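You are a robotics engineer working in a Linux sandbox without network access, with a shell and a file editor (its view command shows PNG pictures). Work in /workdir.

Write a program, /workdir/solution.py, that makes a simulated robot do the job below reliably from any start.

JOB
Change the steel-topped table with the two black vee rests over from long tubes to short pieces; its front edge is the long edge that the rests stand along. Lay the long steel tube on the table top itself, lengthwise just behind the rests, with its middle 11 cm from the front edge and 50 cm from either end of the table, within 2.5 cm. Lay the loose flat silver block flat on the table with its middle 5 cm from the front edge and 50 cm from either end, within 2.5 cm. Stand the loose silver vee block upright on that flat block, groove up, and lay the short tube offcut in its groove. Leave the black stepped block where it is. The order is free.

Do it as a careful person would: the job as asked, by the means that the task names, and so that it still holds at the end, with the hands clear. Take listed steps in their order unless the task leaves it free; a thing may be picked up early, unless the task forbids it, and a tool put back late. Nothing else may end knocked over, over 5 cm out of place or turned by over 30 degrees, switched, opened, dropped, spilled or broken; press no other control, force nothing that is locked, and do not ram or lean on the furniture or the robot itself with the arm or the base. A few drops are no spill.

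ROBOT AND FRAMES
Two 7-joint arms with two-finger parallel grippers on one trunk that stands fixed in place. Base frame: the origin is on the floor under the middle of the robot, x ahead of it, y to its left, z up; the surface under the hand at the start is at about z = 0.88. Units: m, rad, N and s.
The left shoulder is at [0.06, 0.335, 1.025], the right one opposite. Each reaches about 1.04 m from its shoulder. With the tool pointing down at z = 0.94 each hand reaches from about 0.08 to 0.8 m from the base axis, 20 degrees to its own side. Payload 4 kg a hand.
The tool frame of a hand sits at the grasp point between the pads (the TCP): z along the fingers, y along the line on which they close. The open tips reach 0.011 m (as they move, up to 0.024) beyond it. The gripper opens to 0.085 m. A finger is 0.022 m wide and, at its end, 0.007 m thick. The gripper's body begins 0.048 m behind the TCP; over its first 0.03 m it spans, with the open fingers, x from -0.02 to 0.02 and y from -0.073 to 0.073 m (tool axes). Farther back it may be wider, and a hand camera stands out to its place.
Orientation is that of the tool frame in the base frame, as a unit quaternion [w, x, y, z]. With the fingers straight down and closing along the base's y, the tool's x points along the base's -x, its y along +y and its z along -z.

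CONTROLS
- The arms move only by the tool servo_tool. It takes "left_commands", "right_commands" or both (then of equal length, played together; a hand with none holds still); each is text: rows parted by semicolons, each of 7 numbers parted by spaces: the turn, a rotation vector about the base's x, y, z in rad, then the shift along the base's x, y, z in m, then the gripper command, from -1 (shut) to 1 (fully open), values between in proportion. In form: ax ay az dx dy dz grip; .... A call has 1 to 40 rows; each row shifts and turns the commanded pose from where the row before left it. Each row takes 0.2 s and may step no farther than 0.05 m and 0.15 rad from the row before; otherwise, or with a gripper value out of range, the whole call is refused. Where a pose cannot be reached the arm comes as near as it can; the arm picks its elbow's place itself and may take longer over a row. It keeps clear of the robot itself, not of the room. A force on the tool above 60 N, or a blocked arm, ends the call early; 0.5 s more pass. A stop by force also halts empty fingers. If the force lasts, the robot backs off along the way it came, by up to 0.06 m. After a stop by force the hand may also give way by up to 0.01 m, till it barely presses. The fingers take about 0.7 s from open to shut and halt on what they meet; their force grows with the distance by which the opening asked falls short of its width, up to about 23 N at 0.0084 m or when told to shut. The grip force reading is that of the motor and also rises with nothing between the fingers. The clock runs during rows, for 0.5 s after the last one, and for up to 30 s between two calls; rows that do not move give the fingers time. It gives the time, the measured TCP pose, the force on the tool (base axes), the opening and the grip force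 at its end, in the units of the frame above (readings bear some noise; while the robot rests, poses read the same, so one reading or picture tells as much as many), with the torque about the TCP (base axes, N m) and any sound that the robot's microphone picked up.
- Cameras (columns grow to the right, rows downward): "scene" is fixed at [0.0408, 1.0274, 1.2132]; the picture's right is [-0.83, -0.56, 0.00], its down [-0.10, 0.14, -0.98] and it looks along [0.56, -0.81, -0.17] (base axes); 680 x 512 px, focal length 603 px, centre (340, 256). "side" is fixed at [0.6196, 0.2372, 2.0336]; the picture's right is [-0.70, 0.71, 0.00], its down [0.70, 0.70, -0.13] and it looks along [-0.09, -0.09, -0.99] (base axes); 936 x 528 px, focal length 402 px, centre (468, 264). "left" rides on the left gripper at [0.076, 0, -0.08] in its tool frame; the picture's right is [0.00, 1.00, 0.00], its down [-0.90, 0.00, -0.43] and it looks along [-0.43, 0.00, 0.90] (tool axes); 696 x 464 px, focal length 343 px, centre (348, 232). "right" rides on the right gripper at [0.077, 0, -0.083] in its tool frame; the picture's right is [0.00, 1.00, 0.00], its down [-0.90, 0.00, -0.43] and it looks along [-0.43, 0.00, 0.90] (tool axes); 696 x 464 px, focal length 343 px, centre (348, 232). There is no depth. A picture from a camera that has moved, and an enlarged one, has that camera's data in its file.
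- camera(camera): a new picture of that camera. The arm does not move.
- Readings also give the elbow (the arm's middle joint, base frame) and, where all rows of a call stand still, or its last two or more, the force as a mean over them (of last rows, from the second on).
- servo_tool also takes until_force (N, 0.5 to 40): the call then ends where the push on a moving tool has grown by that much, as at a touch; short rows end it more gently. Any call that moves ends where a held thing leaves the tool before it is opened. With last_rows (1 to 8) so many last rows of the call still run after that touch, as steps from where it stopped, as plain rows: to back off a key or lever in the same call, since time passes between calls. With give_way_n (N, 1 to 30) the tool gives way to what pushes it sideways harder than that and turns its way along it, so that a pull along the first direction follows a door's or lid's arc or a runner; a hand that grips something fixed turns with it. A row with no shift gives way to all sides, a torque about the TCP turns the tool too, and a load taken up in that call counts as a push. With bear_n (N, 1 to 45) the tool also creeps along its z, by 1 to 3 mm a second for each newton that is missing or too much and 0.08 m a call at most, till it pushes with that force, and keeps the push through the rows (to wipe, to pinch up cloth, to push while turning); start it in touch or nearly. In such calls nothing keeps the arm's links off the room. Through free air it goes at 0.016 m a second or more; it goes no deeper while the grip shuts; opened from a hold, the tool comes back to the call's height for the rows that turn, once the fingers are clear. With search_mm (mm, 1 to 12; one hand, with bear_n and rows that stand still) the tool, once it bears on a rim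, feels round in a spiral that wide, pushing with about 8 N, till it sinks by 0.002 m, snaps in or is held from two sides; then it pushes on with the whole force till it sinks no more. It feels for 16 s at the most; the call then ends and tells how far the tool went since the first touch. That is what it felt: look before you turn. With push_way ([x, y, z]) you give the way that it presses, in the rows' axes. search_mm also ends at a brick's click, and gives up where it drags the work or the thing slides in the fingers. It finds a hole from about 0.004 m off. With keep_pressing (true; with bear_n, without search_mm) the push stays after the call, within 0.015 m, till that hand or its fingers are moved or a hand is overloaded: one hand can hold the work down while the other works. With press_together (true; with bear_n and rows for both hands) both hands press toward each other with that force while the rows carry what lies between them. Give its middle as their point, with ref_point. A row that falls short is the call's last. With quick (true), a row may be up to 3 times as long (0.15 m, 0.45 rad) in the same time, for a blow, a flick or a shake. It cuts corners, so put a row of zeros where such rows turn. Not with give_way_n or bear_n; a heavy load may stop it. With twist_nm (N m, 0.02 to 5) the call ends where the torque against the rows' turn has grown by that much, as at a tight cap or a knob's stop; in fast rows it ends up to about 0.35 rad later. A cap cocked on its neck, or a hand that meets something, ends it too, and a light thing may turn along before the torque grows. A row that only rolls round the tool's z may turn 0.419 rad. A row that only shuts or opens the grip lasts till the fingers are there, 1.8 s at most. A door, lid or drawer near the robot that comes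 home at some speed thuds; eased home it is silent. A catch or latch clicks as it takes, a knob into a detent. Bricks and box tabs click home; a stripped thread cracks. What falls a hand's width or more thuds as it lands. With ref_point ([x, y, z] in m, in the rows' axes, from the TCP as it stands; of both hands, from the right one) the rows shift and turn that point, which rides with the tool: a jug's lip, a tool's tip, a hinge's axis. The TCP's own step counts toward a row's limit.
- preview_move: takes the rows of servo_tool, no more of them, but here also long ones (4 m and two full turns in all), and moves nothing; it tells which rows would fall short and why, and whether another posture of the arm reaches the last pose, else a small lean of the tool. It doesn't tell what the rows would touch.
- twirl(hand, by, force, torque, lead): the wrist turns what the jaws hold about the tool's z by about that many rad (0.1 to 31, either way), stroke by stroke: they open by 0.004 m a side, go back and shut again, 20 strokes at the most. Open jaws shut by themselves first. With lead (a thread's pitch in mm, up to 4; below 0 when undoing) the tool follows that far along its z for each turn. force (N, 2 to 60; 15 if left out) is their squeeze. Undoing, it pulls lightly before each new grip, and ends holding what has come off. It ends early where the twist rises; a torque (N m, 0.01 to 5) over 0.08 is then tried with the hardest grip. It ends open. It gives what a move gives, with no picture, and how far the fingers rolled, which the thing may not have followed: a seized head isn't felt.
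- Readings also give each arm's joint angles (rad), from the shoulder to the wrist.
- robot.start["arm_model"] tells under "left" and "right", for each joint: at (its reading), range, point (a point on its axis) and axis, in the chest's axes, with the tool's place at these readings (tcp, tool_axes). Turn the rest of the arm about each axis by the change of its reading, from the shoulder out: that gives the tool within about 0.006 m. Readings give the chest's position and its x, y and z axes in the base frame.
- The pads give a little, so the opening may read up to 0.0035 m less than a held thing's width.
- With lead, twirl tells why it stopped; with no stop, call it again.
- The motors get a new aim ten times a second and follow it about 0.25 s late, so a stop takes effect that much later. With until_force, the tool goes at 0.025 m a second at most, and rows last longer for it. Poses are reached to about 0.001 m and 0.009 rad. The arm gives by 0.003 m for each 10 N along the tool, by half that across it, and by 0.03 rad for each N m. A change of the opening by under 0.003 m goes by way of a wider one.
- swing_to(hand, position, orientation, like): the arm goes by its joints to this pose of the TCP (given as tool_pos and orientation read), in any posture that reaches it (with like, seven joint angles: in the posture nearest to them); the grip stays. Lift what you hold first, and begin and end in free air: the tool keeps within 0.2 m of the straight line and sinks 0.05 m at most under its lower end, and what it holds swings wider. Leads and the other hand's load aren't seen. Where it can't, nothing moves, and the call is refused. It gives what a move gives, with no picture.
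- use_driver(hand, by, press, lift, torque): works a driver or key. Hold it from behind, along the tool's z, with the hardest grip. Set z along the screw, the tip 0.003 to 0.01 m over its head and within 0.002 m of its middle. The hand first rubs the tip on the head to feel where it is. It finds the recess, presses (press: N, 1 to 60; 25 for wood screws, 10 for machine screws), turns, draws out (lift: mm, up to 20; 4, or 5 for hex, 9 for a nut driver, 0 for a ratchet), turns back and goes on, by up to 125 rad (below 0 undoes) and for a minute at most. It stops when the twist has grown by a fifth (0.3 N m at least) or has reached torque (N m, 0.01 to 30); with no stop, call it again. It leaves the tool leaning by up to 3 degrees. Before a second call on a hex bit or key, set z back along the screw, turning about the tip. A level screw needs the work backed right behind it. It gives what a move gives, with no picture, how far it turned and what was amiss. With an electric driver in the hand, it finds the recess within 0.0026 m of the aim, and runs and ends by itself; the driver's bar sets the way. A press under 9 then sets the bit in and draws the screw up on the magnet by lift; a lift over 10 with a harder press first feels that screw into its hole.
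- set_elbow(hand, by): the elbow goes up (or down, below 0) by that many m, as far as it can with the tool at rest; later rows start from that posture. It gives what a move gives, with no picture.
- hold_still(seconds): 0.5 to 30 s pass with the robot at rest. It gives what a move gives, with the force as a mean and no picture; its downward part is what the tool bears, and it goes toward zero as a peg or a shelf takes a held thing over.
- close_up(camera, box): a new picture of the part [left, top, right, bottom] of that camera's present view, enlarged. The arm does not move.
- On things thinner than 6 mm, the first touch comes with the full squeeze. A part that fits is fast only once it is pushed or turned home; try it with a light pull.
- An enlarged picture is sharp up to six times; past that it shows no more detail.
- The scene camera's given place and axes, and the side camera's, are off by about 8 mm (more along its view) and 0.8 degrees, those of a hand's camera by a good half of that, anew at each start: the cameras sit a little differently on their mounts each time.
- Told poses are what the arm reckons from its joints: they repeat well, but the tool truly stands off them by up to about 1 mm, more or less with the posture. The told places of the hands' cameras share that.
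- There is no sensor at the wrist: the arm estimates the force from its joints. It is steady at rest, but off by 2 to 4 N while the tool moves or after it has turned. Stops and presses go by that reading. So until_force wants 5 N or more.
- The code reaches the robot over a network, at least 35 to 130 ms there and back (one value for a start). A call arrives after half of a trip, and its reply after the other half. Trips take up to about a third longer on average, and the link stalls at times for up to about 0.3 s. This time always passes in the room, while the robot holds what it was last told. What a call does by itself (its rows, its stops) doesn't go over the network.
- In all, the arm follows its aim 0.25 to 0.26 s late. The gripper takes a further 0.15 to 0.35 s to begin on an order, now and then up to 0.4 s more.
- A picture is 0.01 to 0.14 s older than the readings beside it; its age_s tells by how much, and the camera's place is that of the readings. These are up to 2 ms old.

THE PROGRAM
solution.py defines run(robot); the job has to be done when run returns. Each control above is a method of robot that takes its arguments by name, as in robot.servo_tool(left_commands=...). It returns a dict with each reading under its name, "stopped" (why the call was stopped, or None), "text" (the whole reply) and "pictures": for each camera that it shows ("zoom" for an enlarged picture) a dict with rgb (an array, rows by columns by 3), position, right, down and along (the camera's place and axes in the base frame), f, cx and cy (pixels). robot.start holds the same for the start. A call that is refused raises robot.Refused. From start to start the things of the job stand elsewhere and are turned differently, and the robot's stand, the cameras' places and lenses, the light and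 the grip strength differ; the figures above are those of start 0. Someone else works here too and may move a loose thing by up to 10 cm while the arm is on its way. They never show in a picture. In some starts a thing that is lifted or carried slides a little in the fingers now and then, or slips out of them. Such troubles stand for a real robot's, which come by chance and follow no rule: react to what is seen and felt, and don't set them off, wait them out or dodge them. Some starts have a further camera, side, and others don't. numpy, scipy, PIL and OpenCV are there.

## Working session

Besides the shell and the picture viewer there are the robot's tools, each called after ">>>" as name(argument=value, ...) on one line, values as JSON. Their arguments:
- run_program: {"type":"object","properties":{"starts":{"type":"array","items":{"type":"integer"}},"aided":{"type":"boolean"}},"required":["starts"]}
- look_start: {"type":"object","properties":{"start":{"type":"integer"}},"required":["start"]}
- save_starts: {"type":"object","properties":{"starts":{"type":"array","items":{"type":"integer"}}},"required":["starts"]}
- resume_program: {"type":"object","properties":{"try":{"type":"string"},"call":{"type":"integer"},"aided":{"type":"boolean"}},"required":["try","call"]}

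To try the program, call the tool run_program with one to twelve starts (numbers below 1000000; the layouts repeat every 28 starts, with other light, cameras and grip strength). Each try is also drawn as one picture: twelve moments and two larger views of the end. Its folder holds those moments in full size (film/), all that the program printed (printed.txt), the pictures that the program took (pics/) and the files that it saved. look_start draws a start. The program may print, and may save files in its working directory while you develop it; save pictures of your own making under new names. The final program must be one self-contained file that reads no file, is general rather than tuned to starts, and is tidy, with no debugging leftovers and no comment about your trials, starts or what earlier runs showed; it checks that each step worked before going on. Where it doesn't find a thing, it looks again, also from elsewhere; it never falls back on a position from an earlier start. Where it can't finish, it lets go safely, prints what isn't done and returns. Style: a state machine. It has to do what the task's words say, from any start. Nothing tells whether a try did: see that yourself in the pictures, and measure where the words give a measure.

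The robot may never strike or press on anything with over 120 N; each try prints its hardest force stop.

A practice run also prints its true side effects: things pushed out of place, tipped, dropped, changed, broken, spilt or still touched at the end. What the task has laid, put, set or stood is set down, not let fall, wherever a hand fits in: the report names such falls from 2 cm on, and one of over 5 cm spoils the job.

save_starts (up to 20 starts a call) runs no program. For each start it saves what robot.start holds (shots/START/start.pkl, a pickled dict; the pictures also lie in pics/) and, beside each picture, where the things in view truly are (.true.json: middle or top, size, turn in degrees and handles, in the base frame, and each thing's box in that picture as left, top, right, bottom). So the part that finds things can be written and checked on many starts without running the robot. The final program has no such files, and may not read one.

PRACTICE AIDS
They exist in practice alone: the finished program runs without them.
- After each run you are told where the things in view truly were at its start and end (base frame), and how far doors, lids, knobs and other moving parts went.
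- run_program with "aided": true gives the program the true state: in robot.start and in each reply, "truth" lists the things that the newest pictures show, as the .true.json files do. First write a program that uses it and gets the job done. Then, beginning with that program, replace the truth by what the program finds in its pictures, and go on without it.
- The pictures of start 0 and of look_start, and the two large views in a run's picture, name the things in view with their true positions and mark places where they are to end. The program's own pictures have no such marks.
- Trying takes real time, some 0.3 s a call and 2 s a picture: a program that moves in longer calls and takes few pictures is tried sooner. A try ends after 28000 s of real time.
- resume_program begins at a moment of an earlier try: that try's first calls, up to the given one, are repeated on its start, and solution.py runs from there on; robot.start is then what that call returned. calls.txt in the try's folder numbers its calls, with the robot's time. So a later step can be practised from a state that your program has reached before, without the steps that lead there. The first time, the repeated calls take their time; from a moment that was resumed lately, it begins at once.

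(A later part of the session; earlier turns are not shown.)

```bash
cd /workdir && cat src/f_job.py
```

```text
# ---------------------------------------------------------------------------- the job

TUBE_GOAL_Y, BLOCK_GOAL_Y = 0.11, 0.05
# A slide rail ends 11 cm from the edge, so the tube reaches the table top only against the rests.
TUBE_LANE_Y = REST_Y + REST_HALF_WIDTH + TUBE_RADIUS
ORDER = (TUBE, FLAT, VEE, OFFCUT)
SMALL_PARTS = (FLAT, VEE, STEPPED, OFFCUT)
RESTS_ON = {VEE: FLAT, OFFCUT: VEE}
SEAT = {VEE: FLAT.half[2] + VEE.half[2], OFFCUT: GROOVE_SEAT}
CERTAIN, SURE, DOUBTFUL, FAINT = 0.65, 0.56, 0.48, 0.3  # shares of an outline that lie on edges
PARKING_PLACES = lattice((0, 0.11, -0.11, 0.29, -0.29, 0.37), (0.029, 0.042))
MAX_GRASPS, MAX_SEARCHES, MAX_STEPS = 8, 12, 400


class State(Enum):
    ORIENT = auto()
    LOOK_AROUND = auto()
    SURVEY = auto()
    CHOOSE = auto()
    SEARCH = auto()
    REVIEW = auto()
    APPROACH = auto()
    DRAG = auto()
    GRIP = auto()
    LIFT = auto()
    CARRY = auto()
    AIM = auto()
    PUT_BACK = auto()
    SET_DOWN = auto()
    RELEASE = auto()
    CHECK = auto()
    INSPECT = auto()
    WITHDRAW = auto()
    END = auto()


class Stuck(Exception):
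    """The job cannot go on."""


def note(*words):
    pass


class Changeover:
    """Each state is the method of its name, which returns the next state."""

    def __init__(self, robot):
        self.robot = robot
        self.arms = [Arm(robot, side) for side in ("left", "right")]
        self.first_views = [View(robot.start["pictures"][arm.side], arm.pose, arm.opening)
                            for arm in self.arms]
        self.glances = [(0, 15), (50, 15), (-50, 15)]  # degrees of turn and lean
        self.table = None
        self.poses = {}  # of the parts whose place is known
        self.last_seen, self.likely_at = {}, {}
        self.just_found, self.given_up, self.dropped = set(), set(), set()
        self.barred = []
        self.grasp_counts, self.search_counts = Counter(), Counter()
        self.part = self.goals = self.plan = self.place = None
        self.parking = self.replanning = self.support_seen = False

    def run(self):
        state = State.ORIENT
        for step in itertools.count():
            if state is State.END:
                break
            try:
                if step == MAX_STEPS:
                    raise Stuck("too many steps")
                note("STATE", state.name, self.part and self.part.name)
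                state = getattr(self, state.name.lower())()
            except Exception as reason:  # whatever it is, the hand must let go and get clear
                note("! stopped", __import__("traceback").format_exc())
                print(f"Stopped in {state.name}: {reason}")
                state = State.END if state is State.WITHDRAW else State.WITHDRAW
        left = [part.name for part in ORDER if not self.is_placed(part)]
        print("Not in place: " + ", ".join(left) if left else "The table is changed over.")

    # ------------------------------------------------------------------ what is known

    def obstacles(self, *but):
        return [Solid(FIXTURES, self.table)] + [
            part.solid(pose) for part, pose in self.poses.items() if part not in but]

    def solids(self, *but):
        return self.obstacles(*but) + [Solid(TABLE_TOP, self.table)]

    def under(self, part):
        return [] if self.parking or part not in RESTS_ON else list(ORDER[1:ORDER.index(part)])

    def surroundings(self, part):
        under = [other for other in self.under(part) if other in self.poses]
        supports = [Solid(TABLE_TOP, self.table)] + [p.solid(self.poses[p]) for p in under]
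        return Surroundings(self.table, self.obstacles(part, *under), supports,
                            self.obstacles(part, *under)[1:], self.barred)

    def remember(self, part, pose):
        self.poses[part] = pose
        self.last_seen[part] = self.likely_at[part] = pose.p

    def seat(self, part):
        return self.poses[RESTS_ON[part]].shifted(SEAT[part] * Z)

    def is_placed(self, part):
        if part not in self.poses:
            return False
        pose = self.table.inv() @ self.poses[part]
        if part is TUBE:
            return (length(pose.p[:2] - (0, TUBE_GOAL_Y)) < 0.022
                    and pose.p[2] < TUBE_RADIUS + 0.004 and abs(pose.R[0, 0]) > 0.999)
        if part is FLAT:
            return (length(pose.p[:2] - (0, BLOCK_GOAL_Y)) < 0.018
                    and pose.p[2] < FLAT.half[2] + 0.004 and abs(pose.R[2, 2]) > 0.998)
        if not self.is_placed(RESTS_ON[part]):
            return False
        pose = self.seat(part).inv() @ self.poses[part]
        if part is VEE:
            return (length(pose.p[:2]) < 0.009 and abs(pose.p[2]) < 0.004
                    and self.poses[part].R[2, 2] > 0.998)
        return abs(pose.p[0]) < 0.011 and length(pose.p[1:]) < 0.005 and abs(pose.R[0, 0]) > 0.99

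    def goal_poses(self, part):
        """(pose, cost) of each way in which the part may lie at the end."""
        if part is TUBE:
            return [(self.table @ Pose(turn(roll * DEG * X), (x, TUBE_LANE_Y, TUBE_RADIUS)),
                     100 * abs(x)) for x, roll in lattice(np.arange(-2, 3) * 0.006, (0, -15, 15))]
        if part is FLAT:
            return [(self.table @ Pose(turn(yaw * DEG * Z) @ side, (0, BLOCK_GOAL_Y - y, FLAT.half[2])),
                     60 * y + 1.0 * (yaw % 180 > 0)) for y, yaw in lattice((0, 0.004, 0.009, 0.012), (0, 90, 180, 270))
                    for side in (UPRIGHT, OVERTURNED)]
        seat = self.seat(part)
        poses = [Pose(turn((bearing(seat.R[:, 0]) + yaw * DEG) * Z), seat.p)
                 for yaw in (0, 90, 180, 270)]
        if part is VEE:  # with the groove crosswise, an offcut that is lost cannot roll off the edge
            return [(pose, 0.5 * abs(pose.R[:, 0] @ self.table.R[:, 0])) for pose in poses]
        return [(pose @ Pose(turn(roll * DEG * X)), 0)
                for pose in poses[::2] for roll in range(0, 360, 30)]

    def parking_poses(self, part, orientations):
        """(pose, cost) of free places on the front strip that differ from the part's own."""
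        now, goals = self.poses[part], []
        for (x, y), axes in itertools.product(PARKING_PLACES, orientations):
            pose = self.table @ Pose(axes, (x, y, part.drop(axes)))
            differs = length(pose.p - now.p) > 0.05 or np.abs(pose.R - now.R).max() > 0.3
            if differs and (x or part is FLAT) and not self.near(part, pose, 0.008):
                goals.append((pose, 5 * length(pose.p - now.p) + 3 * abs(x) - 20 * y))
        return goals

    def near(self, part, pose, room):
        """The other parts that are closer than `room` to the part at this pose."""
        return [other for other, place in self.poses.items()
                if other is not part and other not in self.under(part)
                and min(other.solid(place).distance(pose(part.points)),
                        part.solid(pose).distance(place(other.points))) < room]

    def load_of(self, part):
        """The parts that lie on this one."""
        pose = self.poses[part]
        return [other for other in ORDER[1:] if other in self.poses and other is not part
                and self.poses[other].p[2] > pose.p[2] + 0.015
                and length((self.poses[other].p - pose.p)[:2]) < 0.04]

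    # ------------------------------------------------------------------ looking

    def views_of(self, target, count, skip=0):
        views = []
        for pose in itertools.islice(viewpoints(self.arm, target, self.solids()), skip, skip + 8):
            if self.travel(pose):
                views.append(self.arm.look())
            if len(views) == count:
                break
        if not views:
            raise Stuck("the hand cannot get to where it would see")
        return views

    def views_along_tube(self, count, middle=0):
        return [view for x in (0, 0.26, -0.26)
                for view in self.views_of(self.table((middle + x, TUBE_GOAL_Y, 0.03)), count)]

    def confirm(self, part, views, expected):
        """Sighting of a part close to the place where it is expected."""
        solids = self.obstacles(part)
        if part is TUBE:
            return confirm_tube(views, expected, solids)
        if part is OFFCUT and VEE in self.poses:
            offset = self.seat(part).inv() @ expected
            if length(offset.p[1:]) < 0.005 and abs(offset.p[0]) < 0.03:
                return confirm_in_groove(views, self.seat(part), solids)
        return confirm_part(part, views, expected, solids)

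    def accept(self, part, sighting, quality=SURE):
        """Remember a good sighting, or else forget the part's place."""
        note("sighting", part, sighting.pose, round(sighting.quality, 2), round(sighting.seen, 1))
        good = sighting.quality > quality and sighting.seen > (0.2 if part is TUBE else 0.5)
        if good:
            self.remember(part, sighting.pose)
        else:
            self.poses.pop(part, None)
        return good

    def all_there(self, parts, views):
        """Whether those of the parts that the views show are where they were."""
        there = True
        for part in parts:
            pose = self.poses[part]
            if refine_part(part, views, pose, self.obstacles(part), reaches=()).seen > 0.8:
                there &= self.accept(part, self.confirm(part, views, pose),
                                     FAINT if part in self.just_found else DOUBTFUL)
        return there

    def locate(self, part, views, span, may_have_fallen):
        """Look for a part all over a span of the front strip; says whether it was found."""
        solids = self.obstacles(part)
        if part is TUBE:
            found = search_tube(views, self.table, solids, may_have_fallen)
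        else:
            stances = part.stances if may_have_fallen else part.stances[:1]
            found = search_part(part, views, self.table, span, solids, stances)
            if may_have_fallen:
                askew = search_part(part, views, self.table, span, solids)
                found = ranked([(s.quality + 0.05, s) for s in found] + [(s.quality, s) for s in askew])
        if not found:
            self.poses.pop(part, None)
            return False
        self.likely_at.setdefault(part, found[0].pose.p)
        unmoved = length(found[0].pose.p - self.last_seen.get(part, 0)) < 0.004
        return self.accept(part, found[0], CERTAIN if part is TUBE else DOUBTFUL if unmoved else SURE)

    def finds_tube(self, x):
        if self.locate(TUBE, self.views_along_tube(3, x / 4), None, may_have_fallen=True):
            self.just_found.add(TUBE)
        return TUBE in self.poses

    def finds_small_part(self, x):
        """Look closely at a stretch of the front strip; says whether a lost part lies there."""
        views = self.views_of(self.table((x, 0.07, 0.02)), 5)
        lost = [part for part in SMALL_PARTS if part not in self.poses]
        self.all_there([part for part in SMALL_PARTS if part not in lost], views)
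        span = np.clip((x - 0.165, x + 0.165), *TABLE_TOP[:2])
        found = [part for part in lost if self.locate(part, views, span, part is not STEPPED)]
        self.just_found.update(found)
        return bool(found)

    # ------------------------------------------------------------------ moving

    def travel(self, target, opening=FULL_OPENING):
        """Take the empty hand through free air; says whether it arrived."""
        arm, solids = self.arm, self.solids()
        cramped = clearance(arm.pose(hand_points(opening)), solids) < 0.008
        meanwhile = min(opening, arm.asked_opening) if cramped else opening
        for way in itertools.islice(free_ways(arm, arm.pose, target, meanwhile, solids), 6):
            if arm.can_follow(way):
                arm.set_fingers(min(meanwhile, arm.asked_opening))
                arm.asked_opening = meanwhile
                if arm.follow(way) or length(arm.pose.p - target.p) > 0.005:
                    note("! not arrived")
                    return False
                arm.set_fingers(opening)
                return True
        note("no way to", target)
        return False

    def straighten_arm(self):
        """Bring the elbow up and, high in front of the table, turn a flipped wrist back."""
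        arm = self.arm
        if arm.is_flipped:
            heading = arm.outward(self.table.p)
            clear = Pose(hand_axes(heading, 45 * DEG), arm.shoulder + turn(heading * Z) @ X * 0.44)
            clear = at_height(clear, self.table.p[2] + 0.26)
            note("! flipped")
            if self.travel(clear) or self.travel(Pose(arm.pose.R, clear.p)):
                arm.swing(clear)
        arm.raise_elbow()

    def holds(self):
        return self.arm.asked_opening == 0 and abs(self.arm.opening - self.plan.grasp.width) < 0.005

    def lower(self, target, force, speed=0.02):
        """Go to the target until something pushes back; says whether something did."""
        arm = self.arm
        free = arm.force
        for _ in range(3):  # the force reading drifts with the motion, so a stop can be a false one
            before = arm.pose.p
            if not arm.follow([target], speed=speed, until_force=force):
                return False
            if length(arm.pose.p - before) < 0.002 or length(arm.force - free) > force / 2:
                break
        return True

    def measure_hold(self, view):
        """Update the plan's hold; returns how far the part has slid, or None if it is not seen."""
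        arm, part, grasp = self.arm, self.part, self.plan.grasp
        expected = arm.pose @ grasp.hold.inv()
        sighting = find_in_hand(part, view, expected)
        note("in hand", part, sighting.pose, round(sighting.quality, 2), grasp.hold.inv().twist_to(arm.pose.inv() @ sighting.pose))
        if sighting.quality < CERTAIN:
            return None
        grasp.hold = sighting.pose.inv() @ arm.pose
        return part.apart(expected, sighting.pose)

    # ------------------------------------------------------------------ states

    def orient(self):
        """Find the table, choose the arm that reaches all of its front, and park the other."""
        for view in self.first_views:
            view.correct(Pose(p=find_camera_shift([view])[0]))
        table, quality = find_table(self.first_views)
        note("table", round(quality, 2))
        if quality < 0.35:
            return State.LOOK_AROUND
        self.table = table
        ends = table([(-0.5, 0, 0), (0.5, 0, 0)])
        self.arm, idle = sorted(self.arms, key=lambda arm: length(ends - arm.shoulder).max())
        side, height = np.sign(idle.shoulder[1]), table.p[2] + 0.33
        idle.follow([at_height(idle.pose, height)])
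        home = Pose(hand_axes(-side * 50 * DEG), idle.shoulder + (0.18, 0.21 * side, 0))
        idle.swing(at_height(home, height))
        self.arm.swing(next(viewpoints(self.arm, table((0, REST_Y, 0.03)), self.solids(), 0.24)))
< truncated lines 323-339 >
...e camera's mounting, the table and the parts."""
        views = [self.arm.look()]
        for x, count in ((0.39, 3), (-0.39, 3), (0, 1)):
            views += self.views_of(self.table((x, REST_Y, 0.01)), count, skip=int(x == 0))
        shift, pad_quality = find_camera_shift(views[:4])
        for view in views:
            view.correct(Pose(p=shift))
        table, mount_error, quality = refine_table(views, self.table, shift)
        note("table", table.p, round(quality, 2), "pads", round(pad_quality, 2), shift)
        if min(quality, pad_quality) < 0.5:
            return State.LOOK_AROUND
        self.table, self.arm.mount_error = table, mount_error
        for view in views:
            view.correct(mount_error)
        for part in (TUBE, *SMALL_PARTS):
            self.locate(part, views, TABLE_TOP[:2], may_have_fallen=False)
        return State.CHOOSE

    def choose(self):
        """Pick the next part to move, clearing away first what lies on it or in its place."""
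        self.parking = False
        for self.part in ORDER + (STEPPED,):
            if self.part not in self.poses and self.part not in self.given_up:
                return State.SEARCH
        part = next((part for part in ORDER if part in self.dropped or not self.is_placed(part)), None)
        if part is None:
            return State.INSPECT
        if part not in self.poses:
            raise Stuck(f"the {part.name} cannot be found")
        goals = self.goal_poses(part)
        self.goals = [goal for goal in goals if not self.near(part, goal[0], 0.005)]
        in_the_way = self.load_of(part)
        if not self.goals:
            in_the_way += [p for p in self.near(part, goals[0][0], 0.005) if p in ORDER[1:]]
        while in_the_way:
            part, self.parking = in_the_way[0], True
            in_the_way = self.load_of(part)
        self.part = part
        return State.APPROACH if part is TUBE or part in self.just_found else State.REVIEW

    def search(self):
        """Look for a lost part where it was last, then along the whole strip."""
        part = self.part
        self.search_counts[part] += 1
        last = self.table.inv()(self.likely_at.get(part, self.table.p))[0]
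        spots = [np.clip(last, -0.39, 0.39)]
        spots += sorted((-0.39, -0.13, 0.13, 0.39), key=lambda x: abs(x - last))
        finds = self.finds_tube if part is TUBE else self.finds_small_part
        if self.search_counts[part] <= MAX_SEARCHES and any(map(finds, spots)):
            self.given_up &= {STEPPED}
        else:
            self.given_up.add(part)
        return State.CHOOSE

    def review(self):
        """See that the part and its neighbours have not been moved."""
        middle = self.poses[self.part].p
        views = self.views_of(middle, 2)
        parts = [part for part, pose in self.poses.items()
                 if part is not TUBE and length(pose.p - middle) < 0.25]
        return State.APPROACH if self.all_there(parts, views) else State.CHOOSE

    def approach(self):
        """Plan the move, go above the part, and see that it still lies where it did."""
        arm, part = self.arm, self.part
        arm.raise_elbow()
        self.plan = plan = next(filter(self.begin, self.candidate_plans()), None)
        if plan is None:
            if part in self.dropped and self.is_placed(part):
                self.dropped.remove(part)
            elif part in self.just_found:
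                return State.DRAG
            else:
                del self.poses[part]
            return State.CHOOSE
        sighting = self.confirm(part, [arm.look()], plan.start)
        if not self.accept(part, sighting, FAINT if part in self.just_found else SURE):
            return State.CHOOSE
        change = plan.start.twist_to(sighting.pose)
        if part is TUBE:  # a close view corrects the way across; it shows neither ends nor height
            change = np.r_[(change[:3] @ self.table.R[:, 1]) * self.table.R[:, 1], 0, 0, 0]
            plan.goal = plan.goal.nudged(change)
        if sighting.quality < SURE:
            change = np.zeros(6)
        plan.start = plan.start.nudged(change)
        self.remember(part, plan.start)
        moved = length(change[:3]) > 0.004 or length(change[3:]) > 4 * DEG
        self.replanning = moved and not self.replanning
        return State.APPROACH if self.replanning else State.GRIP

    def candidate_plans(self):
        """Yield plans that take the part to its goal or, failing that, a step nearer to it."""
        part = self.part
        if self.grasp_counts[part] >= MAX_GRASPS:
            return

        def plans_to(goals, makeshift=False, start=self.poses[part]):
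            return plans(self.arm, part, start, goals, self.surroundings(part), makeshift)

        if not self.parking:
            yield from plans_to(self.goals)
        if part is TUBE:
            yield from plans_to(self.goals, makeshift=True)
            return
        self.parking = True
        righted, halfway = (self.parking_poses(part, axes) for axes in parking_orientations(part))
        for makeshift in (False, True):
            yield from plans_to(righted, makeshift)
        for makeshift in (False, True):
            yield from (plan for plan in plans_to(halfway, makeshift)
                        if any(plans_to(righted, True, plan.goal)))

    def begin(self, plan):
        """Go above the part if the arm can follow the whole plan; says whether it got there."""
        pick, place = plan.start @ plan.grasp.hold, plan.goal @ plan.grasp.hold
        note("plan", plan.part, plan.goal, "pick", pick, plan.grasp.width, round(plan.grasp.opening, 3), "pull", round(length(plan.pull), 3), "park" * self.parking)
        whole = [hover(pick), pick] + plan.way[::len(plan.way) // 9 + 1] + [place]
        return self.arm.can_follow(whole) and self.travel(hover(pick), plan.grasp.opening)

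    def drag(self):
        """Slide a block that the fingers cannot get round to where they can, by its top."""
        arm, part, pose = self.arm, self.part, self.poses[self.part]
        possible = not part.is_round and self.grasp_counts[part] < MAX_GRASPS
        for tool, shift in drags(arm, part, pose, self.surroundings(part)) if possible else ():
            if arm.can_follow([hover(tool), tool, tool.shifted(shift)]) and self.travel(hover(tool), 0):
                note("! drag", tool, shift @ self.table.R)
                self.grasp_counts[part] += 1
                self.just_found.clear()
                if self.lower(tool.shifted(-GROOVE_DEPTH * Z), 8):
                    arm.follow([arm.pose] * 4 + [arm.pose.shifted(shift)], speed=0.015,
                               bear_n=15, push_way=[0, 0, -1])
                    self.remember(part, pose.shifted(shift))
                arm.follow([hover(arm.pose)], speed=0.1)
                return State.CHECK
        raise Stuck(f"the hand finds no way to bring the {part.name} to its place")

    def grip(self):
        """Go down around the part and close; the opening must then be the part's width."""
        arm, plan = self.arm, self.plan
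        self.grasp_counts[plan.part] += 1
        self.just_found.clear()
        pick = plan.start @ plan.grasp.hold
        arm.follow([hover(pick)])
        self.lower(pick, 12)
        if length(arm.pose.p - pick.p) > 0.004:
            note("blocked on the way in")
            self.barred.append(pick)
            return State.RELEASE
        arm.set_fingers(0)
        return State.LIFT if self.holds() else State.RELEASE

    def lift(self):
        """Raise the part, drawing it nearer first where the outstretched arm is too weak."""
        arm, plan = self.arm, self.plan
        del self.poses[plan.part]
        self.dropped.add(plan.part)  # unless it is still held when the fingers open
        foot = arm.pose.shifted(plan.pull + 0.002 * Z)
        if plan.pull.any():
            arm.follow([foot], speed=0.05)
        top = at_height(foot, plan.way[0].p[2])
        arm.follow([top], speed=0.08)
        note("lifted", round(top.p[2] - arm.pose.p[2], 4))
        if not self.holds():
            return State.RELEASE
        if length(top.p - arm.pose.p) > 0.007:
            note("! not lifted")
            arm.shoulder_torque -= 0.7
            return State.PUT_BACK
        slide = 0.0 if plan.part is TUBE else self.measure_hold(arm.look())
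        grasps_so_far = self.grasp_counts[plan.part]
        if slide is None:
            return State.PUT_BACK if grasps_so_far == 1 else State.CARRY
        if slide > 0.012 and not self.parking and grasps_so_far < MAX_GRASPS - 2:
            note("! slid")
            return State.PUT_BACK
        plan.way = [pose.shifted(slide * Z) for pose in plan.way]
        return State.CARRY

    def carry(self):
        """Take the part to just above its place."""
        arm, plan = self.arm, self.plan
        stopped = arm.follow(plan.way[1:], speed=0.13 if plan.part is TUBE else 0.2)
        self.likely_at[plan.part] = 0.75 * arm.pose.p + 0.25 * plan.start.p
        if not self.holds():
            return State.RELEASE
        return State.PUT_BACK if stopped else State.AIM

    def put_back(self):
        """Return the part the way it came, to take it anew."""
        arm, plan = self.arm, self.plan
        if plan.returning:
            raise Stuck(f"the {plan.part.name} cannot be put back")
        plan.returning = True
        reached = np.argmin([plan.part.apart(pose, arm.pose) for pose in plan.way])
        stopped = arm.follow(plan.way[reached::-1]) if reached else None
        plan.goal, self.parking = plan.start.shifted(plan.pull), True
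        if not self.holds():
            return State.RELEASE
        if stopped:
            raise Stuck("the way is blocked")
        return State.AIM

    def aim(self):
        """See how the part sits in the fingers now, and that its support is still there."""
        arm, plan, part = self.arm, self.plan, self.part
        self.place = planned = plan.goal @ plan.grasp.hold
        if part is TUBE:
            return State.SET_DOWN
        view = arm.look()
        self.measure_hold(view)
        self.support_seen = False
        for support in self.under(part)[-1:]:
            solids = self.obstacles(support) + [part.solid(arm.pose @ plan.grasp.hold.inv())]
            below = refine_part(support, [view], self.poses[support], solids, ends_hidden=True)
            note("below", support, below.pose, round(below.quality, 2), round(below.seen, 2))
            if below.seen > 0.45 and below.quality < DOUBTFUL and self.grasp_counts[part] < 4:
                return self.distrust_supports()
            self.support_seen = below.seen > 0.45 and below.quality > CERTAIN
        self.place = level = plan.goal @ plan.grasp.hold
        for share in (1, 0.75, 0.5, 0.25, 0):  # what is left of a pivot goes as the part is seated
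            place = Pose(arm.between(planned, level, [share])[0].R, level.p)
            lift = release_lift(place, plan.grasp, self.surroundings(part))
            if lift is not None and arm.reaches(place, 0.003):
                self.place = place.shifted(lift * Z)
                break
        note("share", share, "lift", lift)
        arm.follow([at_height(self.place, max(arm.pose.p[2], self.place.p[2] + 0.01))], speed=0.08)
        return State.SET_DOWN if self.holds() else State.RELEASE

    def set_down(self):
        """Lower the part until its seat takes its weight."""
        arm, part, place = self.arm, self.part, self.place
        if part is TUBE and not self.parking and arm.pose.p[2] > place.p[2] + 0.022:
            self.lower(place.shifted(0.022 * Z + 0.003 * self.table.R[:, 1]), 20)
            self.lower(place.shifted(0.012 * Z), 20)
        force, free = 25 if part is TUBE else 12, arm.force
        seated = self.lower(place.shifted(-0.002 * Z), force)
        if not seated and arm.pose.p[2] > place.p[2] + 0.012 and self.holds():
            note("! fell short")
            return State.PUT_BACK  # the arm falls short of the place
        # The offcut is too light to be felt, so sight stands in for touch.
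        seated |= self.support_seen if part is OFFCUT else (arm.force - free)[2] > part.weight
        if not seated and self.holds():
            height = (self.plan.goal.p - self.table.p)[2] - part.drop(self.plan.goal.R)
            deepest = place.shifted(-(0.008 + height * self.parking) * Z)
            if not self.lower(deepest, 6, speed=0.006) and self.holds() and self.under(part):
                return self.distrust_supports()
            if part is OFFCUT:
                arm.follow([arm.pose.shifted(0.002 * Z)])
        note("left", round(arm.pose.p[2] - place.p[2], 4))
        return State.RELEASE

    def distrust_supports(self):
        note("! no support")
        for support in self.under(self.part):
            del self.poses[support]
        return State.PUT_BACK

    def release(self):
        """Open just enough, and back out along the fingers."""
        arm, plan = self.arm, self.plan
        if self.holds():
            self.remember(plan.part, plan.goal)
            self.dropped.discard(plan.part)
        if arm.asked_opening == 0 and arm.opening > 0.005:
            arm.set_fingers(min(arm.opening + 0.007, FULL_OPENING))
        arm.follow([hover(arm.pose)], speed=0.1)
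        return State.CHECK

    def check(self):
        """See where the part has ended up."""
        part = self.part
        expected = self.poses.get(part)
        if expected and part is TUBE:
            self.locate(TUBE, self.views_along_tube(1), None, may_have_fallen=False)
        elif expected:
            views = [self.arm.look()]
            sighting = self.confirm(part, views, expected)
            if sighting.quality < CERTAIN:
                sighting = self.confirm(part, views + self.views_of(expected.p, 2), expected)
            self.accept(part, sighting)
        self.straighten_arm()
        return State.CHOOSE

    def inspect(self):
        """Measure the finished set-up once more from a distance."""
        self.all_there(ORDER, self.views_of(self.poses[FLAT].p, 3))
        return State.WITHDRAW if all(map(self.is_placed, ORDER)) else State.CHOOSE

    def withdraw(self):
        """Set down whatever is still held, and leave the hand clear of everything."""
        arm = self.arm
        if self.table is None:
            return State.END
        if arm.asked_opening == 0 and arm.opening > 0.005:
            self.lower(at_height(arm.pose, self.table.p[2] + 0.015), 12)
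            arm.set_fingers(min(arm.opening + 0.007, FULL_OPENING))
        if arm.asked_opening < FULL_OPENING or arm.pose.p[2] < self.table.p[2] + 0.08:
            arm.follow([hover(arm.pose)], speed=0.1)
        if arm.pose.p[2] < self.table.p[2] + 0.17:
            any(map(self.travel, itertools.islice(
                viewpoints(arm, self.table((0, REST_Y, 0.03)), self.solids()), 4)))
        return State.END


def run(robot):
    Changeover(robot).run()
```

```bash
cd /workdir && cat lg.sh; ./lg.sh 019_start52 "injected" 14 | cut -c1-260 | head -80; echo ------; ./lg.sh 019_start55 "injected" 14 | cut -c1-260 | head -40; grep -l "! drag" runs/*/log.txt
```

```text
#!/bin/bash
# lg.sh run pattern count [all]
f=runs/$1/log.txt
awk -v p="$2" '$0~p{s=1} s' $f | if [ -z "$4" ]; then grep -v "^  #"; else sed -E 's/\[[-0-9. ]+\] (stop.*)?$/\1/'; fi | sed -E 's/ +/ /g; s/^STATE (\w+).*/>\1/; s/ block| tube|long |sighting //g' | cut -c1-150 | head -$3 | tr '\n' '~' | sed -E 's/~ pic/ pic/g; s/(>[A-Z_]+)~/\1 /g; s/~/\n/g'; echo
! injected drop
>RELEASE >CHECK >CHOOSE >SEARCH pic 16 pic 17 pic 18 pic 19 pic 20
stepped [-458.5 49.6 25. ] yaw -0.1 tilt 0 0.76 1.0 TRUE [-459.6 50.5 24.8] 90.0 0
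flat [-344.3 73.2 12.5] yaw 120.7 tilt 0 0.77 3.6 TRUE [-344.3 73.7 11.8] 121.0 180
>CHOOSE >APPROACH 
------
! injected drop
>RELEASE >CHECK >CHOOSE >SEARCH pic 22 pic 23 pic 24 pic 25 pic 26
flat [-1.1 38.2 12.5] yaw 180.0 tilt 0 0.85 1.5 TRUE [-0.9 39.7 13.3] -180.0 0
tube offcut [350.8 21.7 12.5] yaw 0.3 tilt 0 0.24 5.0 TRUE [ -61.7 -56.4 -865.7] 155.0 72
vee [317.1 46.6 22.5] yaw 71.7 tilt 0 0.76 5.0 TRUE [318.1 47.4 23.3] -108.0 0
>CHOOSE 
```

```bash
cd /workdir && cat src/e_plan.py
```

```text
# ---------------------------------------------------------------------------- planning

MAX_RELEASE_LIFT = 0.013


def viewpoints(arm, target, solids, distance=0.2):
    """Yield tool poses that show the target, each from another direction than those before."""
    options = []
    for aside, lean, x, y in lattice((-60, -30, 0, 30, 60), np.arange(0, 61, 10), (0, -0.04),
                                     (-0.09, -0.045, 0, 0.045, 0.09)):
        axes = hand_axes(arm.outward(target) + aside * DEG, lean * DEG)
        pose = Pose(axes, target + axes @ (x, y, -distance))
        if arm.reaches(pose, 0.015):
            sight = unit(pose(CAMERA_PLACE) - target)
            cost = np.arccos(sight[2]) + (0.3 * lean + 0.3 * abs(aside)) * DEG + 0.5 * abs(y)
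            options.append([cost, sight, pose])
    while options:
        options.sort(key=lambda option: option[0])
        _, sight, pose = options.pop(0)
        if clearance(pose(hand_points(FULL_OPENING)), solids) > 0.03:
            yield pose
            for option in options:
                option[0] += 4 * max(0.38 - length(option[1] - sight), 0)


@dataclass
class Surroundings:
    """What there is around a part that is to be moved."""
    table: Pose
    obstacles: list  # all that it must keep clear of
    supports: list  # the table top, then the parts that it is to rest on
    loose: list  # the obstacles that it would knock away if it fell on them
    barred: list  # tool poses on the way to which the hand has met something

    @property
    def solids(self):
        return self.obstacles + self.supports

    def bars(self, tool):
        return any(length(tool.p - pose.p) < 0.015 and np.abs(tool.R - pose.R).max() < 0.3
                   for pose in self.barred)

    def depth(self, point):
        """Distance behind the table's front edge."""
        return (point - self.table.p) @ self.table.R[:, 1]

    def bears(self, point):
        """Whether a part with its middle there is safely on the table."""
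        x, y, _ = self.table.inv()(point)
        return min(y, TABLE_TOP[1] - abs(x)) > 0.025


@dataclass
class Grasp:
    hold: Pose  # the tool in the part's frame
    width: float
    cost: float
    opening: float = FULL_OPENING

    @property
    def loose(self):
        return min(self.width + 0.007, FULL_OPENING)


@dataclass
class Plan:
    part: Part
    start: Pose
    goal: Pose
    grasp: Grasp
    pull: np.ndarray  # along the table, before the lift
    way: list
    returning: bool = False


def hover(tool):
    """The pose backed off along the fingers from which the hand sees what it is about to take."""
    return tool @ Pose(p=-0.07 / max(-tool.R[2, 2], 0.65) * Z)


def sweep_in(tool, opening):
    """Points of the hand on its way in along the fingers."""
    points = tool(hand_points(opening))
    return np.vstack([points + back for back in np.linspace(0, hover(tool).p - tool.p, 4)])


def pinches(part, pose):
    """(closing direction, width, cost) of the ways to take a part between the pads."""
    if not part.is_round:
        return list(zip(pose.R.T, 2 * part.half, (0.4, 0, 1)))
    axis, across = pose.R[:, 0], 2 * TUBE_RADIUS
    if abs(axis[2]) > 0.7:
        return [(turn(roll * DEG * axis) @ pose.R[:, 1], across, 0) for roll in range(0, 180, 30)]
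    return [(axis, 2 * part.half[0], 0)] + [
        (turn(roll * DEG * axis) @ unit(np.cross(Z, axis)), across, 0.8 + abs(roll) / 15)
        for roll in (0, -15, 15, -30, 30)]


def grasps(part, pose, makeshift):
    """Ways to pinch a part with the middle of the contact plumb over its centre of mass.

    Makeshift grasps, for a part that is hemmed in, are shallower or farther off that line.
    """
    leans, spares, slides = np.arange(-60, 61, 7.5) * DEG, (0, 0.0025), (0, -0.006, 0.006)
    if part is TUBE:
        leans, slides = leans[4:-4:2], np.arange(-4, 5) * 0.02 if makeshift else [0]
    elif makeshift:
        leans, spares, slides = leans[::2], (0, 0.005, 0.01, 0.017, 0.024), np.arange(-3, 4) * 0.006
    for (axis, width, cost), sign, lean in itertools.product(pinches(part, pose), (-1, 1), leans):
        if width > FULL_OPENING - 0.008 or abs(axis[2]) > 0.72:
            continue
        y = sign * axis
        level = unit(np.cross(y, -Z))
        x = turn(lean * y) @ level
        z = np.cross(x, y)
        if z[2] > -0.45:
            continue
        corner = PAD_HALF_WIDTH * abs(x[2]) + (width / 2 + 0.012) * abs(y[2])
        above_table = 0.005 if part is OFFCUT else 0.0035
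        deepest = min((part.drop(pose.R) - corner - above_table) / -z[2], 0.013,
                      0.043 - np.abs(z @ pose.R) @ part.half)
        extent = np.abs(level @ pose.R) @ part.half - 0.005
        for spare, slide in itertools.product(spares, slides):
            sink = deepest - spare
            covered = min(part.drop(pose.R) / -z[2], PAD_LENGTH - sink)
            offset = slide + (0 if part.is_round else (covered - sink) / 2) * (z @ level)
            if (sink < (0.002 if part.is_round else 0.009 - part.half.min())
                    or min(abs(slide), abs(offset)) > extent):
                continue
            tcp = pose.p + (sink - tip_reach(width)) * z + offset * level
            yield Grasp(pose.inv() @ Pose(np.column_stack([x, y, z]), tcp), width,
                        cost + 1.2 * lean ** 2 + 50 * spare + 80 * abs(slide))


def open_grasps(arm, part, pose, around, makeshift):
    """The grasps that the hand can get into, each with the opening that leaves most room."""
    top, *obstacles = around.supports + around.obstacles
    for grasp in grasps(part, pose, makeshift):
        tool = pose @ grasp.hold
        if not all(map(arm.reaches, (tool, hover(tool), tool.shifted(0.04 * Z)))):
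            continue
        if top.distance(tool(hand_points(grasp.width))) < 0.002 or around.bars(tool):
            continue
        openings = {min(grasp.width + gap, FULL_OPENING) for gap in (0.008, 0.014, 0.022)}
        room, grasp.opening = max(
            (min(clearance(sweep_in(tool, wide), obstacles), (wide - grasp.width) / 2), wide)
            for wide in openings)
        if room > 0.001:
            grasp.cost += 0.005 / room
            yield grasp


def release_lift(tool, grasp, around, limit=MAX_RELEASE_LIFT):
    """How far above its seat the part must be let go for the fingers to fit, or None."""
    for lift in np.arange(0, limit + 0.0001, 0.001):
        raised = tool.shifted(lift * Z)
        closed = raised(hand_points(grasp.width))
        if clearance(closed, around.supports) > 0.0012:
            if clearance(closed, around.obstacles) < 0:
                return None
            opened = sweep_in(raised, grasp.loose)
            if clearance(opened, around.supports) > 0.0012:
                return lift if clearance(opened, around.obstacles) > 0.002 else None
    return None


def clear_way(arm, way, points, solids, room):
    """Whether points that ride on the tool keep their distance, and the arm reaches all along."""
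    for start, end in zip(way, way[1:]):
        twist = start.twist_to(end)
        count = int(length(twist[:3]) / 0.015 + length(twist[3:]) / 0.15) + 2
        for pose in arm.between(start, end, np.linspace(0, 1, count)):
            if arm.spare_reach(pose) < 0.003 or clearance(pose(points), solids) < room:
                return False
    return True


def at_height(pose, height):
    return Pose(pose.R, (*pose.p[:2], height))


def free_ways(arm, start, end, opening, solids):
    """Yield ways for the empty hand from one pose to another, the shortest first."""
    points = hand_points(opening)
    if clearance(end(points), solids) < 0:
        return

    def exits(pose):
        room = min(clearance(pose(points), solids) - 0.002, 0.02)
        inward = unit((arm.shoulder - pose.p) * (1, 1, 0))
        options = [pose @ Pose(p=-back * Z) for back in (0, 0.04, 0.09, 0.15)]
        options += [pose.shifted(up * Z + nearer * inward)
                    for up, nearer in lattice((0.03, 0.07, 0.13), (0, 0.06, 0.12))]
        return [option for option in options if clearance(option(points), solids) > 0.02
                and clear_way(arm, [pose, option], points, solids, room)]

    ways = ([start, *pair, end] for pair in itertools.product(exits(start), exits(end)))
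    for way in sorted(ways, key=lambda way: length(np.diff([pose.p for pose in way], axis=0)).sum()):
        if clear_way(arm, way[1:3], points, solids, 0.02):
            yield way[1:]


def level_shifts(distances):
    return [distance * turn(heading * DEG * Z) @ X
            for distance, heading in lattice(distances, range(0, 360, 15))]


def pull_to_lift(arm, part, grasp, start, around):
    """The shift along the table that brings a part to where the shoulder can lift it, or None."""
    def liftable(shift):
        return all(arm.lifts(start.shifted(shift + up * Z), part.weight) for up in (0, 0.03))

    if liftable(0 * Z):
        return 0 * Z
    points = np.vstack([hand_points(grasp.width), grasp.hold.inv()(part.points)])
    for shift in ranked((3 * min(around.depth(start.p + shift) - 0.05, 0) - length(shift), shift)
                        for shift in level_shifts(np.arange(0.01, 0.13, 0.01))
                        if unit(shift) @ unit(arm.shoulder - start.p) > 0.4):
        if (around.bears(start.p + shift) and liftable(shift)
                and clear_way(arm, [start, start.shifted(shift)], points, around.obstacles, 0.002)):
            return shift
    return None


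def drags(arm, part, pose, around):
    """Yield (tool, shift): shut fingers on top of a hemmed-in block, and its way to more room."""
    def room(shift):
        return clearance(pose(part.points) + shift, around.obstacles)

    top = pose.p + Z / np.max(np.abs(pose.R[2]) / part.half)
    least = min(room(0 * Z), 0.002) - 0.001
    shifts = ranked((min(room(shift), 0.022) - 0.1 * length(shift), shift)
                    for shift in level_shifts(np.arange(0.02, 0.071, 0.01))
                    if around.bears(pose.p + shift)
                    and all(room(share * shift) > least for share in (0.2, 0.5, 1)))
    for shift in shifts[:3]:
        for lean, aside in lattice(range(0, 41, 10), (0, -30, 30, -60, 60, -90, 90)) * DEG:
            axes = hand_axes(arm.outward(top) + aside, lean)
            tool = Pose(axes, top - tip_reach(0) * axes[:, 2])
            way = [hover(tool), tool, tool.shifted(shift), hover(tool.shifted(shift))]
            if (all(map(arm.reaches, way))
                    and clear_way(arm, way, hand_points(0), around.obstacles, 0.003)):
                yield tool, shift


def tube_way(start, end, table):
    """Over the rests, or forward off the slide rail, then down into the gap between the two."""
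    behind = table.R[:, 1]
    if length((end.p - start.p) @ table.R[:, 1:]) < 0.007:  # in the gap already: draw it along
        return [pose.shifted(0.003 * Z) for pose in (start, end)]
    over_rests = (end.p - start.p) @ behind > 0.003
    height = end.p[2] + (REST_HEIGHT + 0.016 if over_rests else 0.034)
    above = at_height(start, max(height, start.p[2] + 0.008))
    squared = [Pose(end.R, above.p)] if over_rests else []
    return [above, *squared, at_height(end.shifted(0.002 * behind), height),
            end.shifted(0.003 * behind + 0.032 * Z)]


class Carry:
    """Finds the way, in short steps, on which a held part is safest from start to above end."""

    STEP, TURN_STEP, MAX_SWERVE, SLIDE_ROOM, BEST_LANE = 0.022, 0.115, 0.025, 0.014, 0.054
    TURNING = ((0, 0.05), (0, 0.25), (0.15, 0.35), (0.15, 0.6), (0.05, 0.95), (0.7, 0.95))

    def __init__(self, arm, part, grasp, start, end, around):
        self.arm, self.part, self.start, self.end, self.around = arm, part, start, end, around
        self.held = grasp.hold.inv()
        self.hand, self.load = hand_points(grasp.width), self.held(part.points)
        slid = [self.load - self.SLIDE_ROOM * pose.R[2] for pose in (start, end)]
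        tips = self.hand[self.hand[:, 2] > 0.005] + 0.007 * Z
        self.points = np.vstack([self.hand, tips, self.load, *slid])

    def best_way(self):
        ways = [self.smoothed(way) for turning in self.TURNING for way in self.search(turning)]
        ways = ranked((-sum(map(self.risk, way)) / len(way) ** 0.5, way) for way in ways)
        return next((way for way in ways
                     if clear_way(self.arm, way, self.points, self.around.solids, 0.0005)), None)

    def depth(self, tool):
        return self.around.depth(tool(self.held.p))

    def height(self, tool):
        return tool(self.load)[:, 2].min() - self.around.table.p[2]

    def risk(self, tool):
        """Of brushing something, and of a fall: far, askew, off the edge or onto other things."""
        load, height, aside = tool(self.load), self.height(tool), self.depth(tool) - self.BEST_LANE
        askew = np.ptp(self.around.depth(load)) - 2 * self.part.half[1]
        gap = min([0.012] + [solid.distance(load - height * Z) for solid in self.around.loose])
        room = min(clearance(tool(self.hand) + up * Z, self.around.obstacles) for up in (0.01, 0.035))
        return (height * (1 + 60 * abs(askew) * (not self.part.is_round) + 8000 * min(aside, 0) ** 2)
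                + 4 * max(height - 0.065, 0) + max(aside, 0)
                + 6 * (0.012 - gap) + 8 * max(0.015 - room, 0))

    def lowest(self, tool):
        """The pose at the least height at which the hand and the part are free, or None."""
        near_end = min(length((tool.p - end.p)[:2]) for end in (self.start, self.end)) < 0.03
        floor = tool.p[2] - (0 if tool in (self.start, self.end) else self.height(tool))
        for height in floor + np.arange(0.02, 0.14, 0.006):
            pose = at_height(tool, height)
            if clearance(pose(self.points), self.around.solids) > (0.001 if near_end else 0.005):
                able = self.arm.lifts(pose, self.part.weight - 0.2) and self.arm.reaches(pose, 0.004)
                return pose if able else None
        return None

    def extended(self, ways, stations):
        """Yield the cheapest (cost, way) to each station that is one step on from the ways."""
        for station in stations:
            swerves = [abs(self.depth(station) - self.depth(way[-1])) for _, way in ways]
            options = [(cost + 80 * swerve ** 2, way) for (cost, way), swerve in zip(ways, swerves)
                       if swerve < self.MAX_SWERVE]
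            pose = self.lowest(station) if options else None
            if pose:
                cost, way = min(options, key=lambda option: option[0])
                yield cost + self.risk(pose), way + [pose]

    def search(self, turning):
        """The cheapest way, if any, with the hand turning between these two shares of it."""
        start, end, behind = self.start, self.end, self.around.table.R[:, 1]
        lanes = np.arange(self.BEST_LANE - 0.024, max(self.depth(start), 0.09), 0.012)
        stages = np.r_[0, turning, 1]
        steps = np.diff(stages) * length(end.p - start.p) / self.STEP
        steps[1] = max(steps[1], self.arm.angle(start, end) / self.TURN_STEP)
        pace = np.linspace(0, steps.sum(), int(steps.sum()) + 2)[1:-1]
        shares = np.interp(pace, np.r_[0, steps.cumsum()], stages)
        turned = self.arm.between(start, end, np.interp(shares, turning, (0, 1)))
        ways = list(self.extended([(0, [start])], [start]))
        for share, pose in zip(shares, turned):
            pose = Pose(pose.R, start.p + share * (end.p - start.p))
            stations = [pose.shifted((lane - self.depth(pose)) * behind) for lane in lanes]
            ways = list(self.extended(ways, stations))
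        return [way[1:] for _, way in self.extended(ways, [end])]

    @staticmethod
    def smoothed(way):
        """The way with ramps before and after its high points."""
        index, needed = np.arange(len(way)), np.array([pose.p[2] for pose in way])
        ramps = needed - 0.015 * np.maximum(np.abs(index - index[:, None]) - 0.7, 0)
        return list(map(at_height, way, ramps.max(1)))


def parking_orientations(part):
    """Those with the right side up, and those a quarter turn from that, in the table's axes."""
    spins = [turn(angle * DEG * Z) for angle in range(0, 360, 45)]
    if part.is_round:
        right = [turn(angle * DEG * X) for angle in range(0, 360, 45)]
        halfway = [end @ axes for end in (ON_END, ON_END.T) for axes in right]
    else:
        right = [UPRIGHT, OVERTURNED] if part is FLAT else [UPRIGHT]
        halfway = [turn(facing * DEG * Z) @ ON_SIDE @ spin @ axes
                   for facing in (-90, 0, 90) for spin in spins[::2] for axes in right]
    return [spin @ axes for spin in spins for axes in right], halfway


def pairings(arm, part, start, goals, around, makeshift):
    """Yield (merit, (grasp, pull, goal)) wherever the arm can both take the part and place it."""
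    usable = open_grasps(arm, part, start, around, makeshift)
    for _, alike in itertools.groupby(usable, lambda grasp: grasp.hold.R.round(3).tolist()):
        takes = [(grasp, pull_to_lift(arm, part, grasp, start @ grasp.hold, around))
                 for grasp in alike]
        takes = [(grasp, pull) for grasp, pull in takes if pull is not None]
        for goal, cost in goals if takes else ():
            pick, place = (pose @ takes[0][0].hold for pose in (start, goal))
            if place.R[2, 2] < -0.45 and arm.reaches(place) and arm.reaches(hover(place)):
                twist = arm.wrist_turn(place)
                cost += (place.R[2, 2] + 0.15 * abs(twist - arm.wrist_turn(pick)) + 0.05 * twist ** 2
                         + sum(4 * max(0.35 - arm.wrist_bend(pose), 0) for pose in (pick, place)))
                for grasp, pull in takes:
                    yield -cost - grasp.cost - 12 * length(pull), (grasp, pull, goal)


def plans(arm, part, start, goals, around, makeshift):
    """Yield distinct ways to bring a part to one of its (pose, cost) goals, the best first."""
    tried = []
    for grasp, pull, goal in ranked(pairings(arm, part, start, goals, around, makeshift)):
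        pick, place = start @ grasp.hold, goal @ grasp.hold
        likeness = np.r_[pick.R, place.R, [3 * place.p]]
        if len(tried) == 24 or any(np.abs(likeness - other).max() < 0.1 for other in tried):
            continue
        lift = release_lift(place, grasp, around, MAX_RELEASE_LIFT if part is OFFCUT else 0)
        if lift is None:
            continue
        ends = pick.shifted(pull), place.shifted(lift * Z)
        if part is TUBE:
            way = tube_way(*ends, around.table)
            if not clear_way(arm, way, hand_points(grasp.width), around.solids, 0):
                continue
        else:
            way = Carry(arm, part, grasp, *ends, around).best_way()
        tried.append(likeness)
        if way:
            yield Plan(part, start, goal, grasp, pull, way)
```

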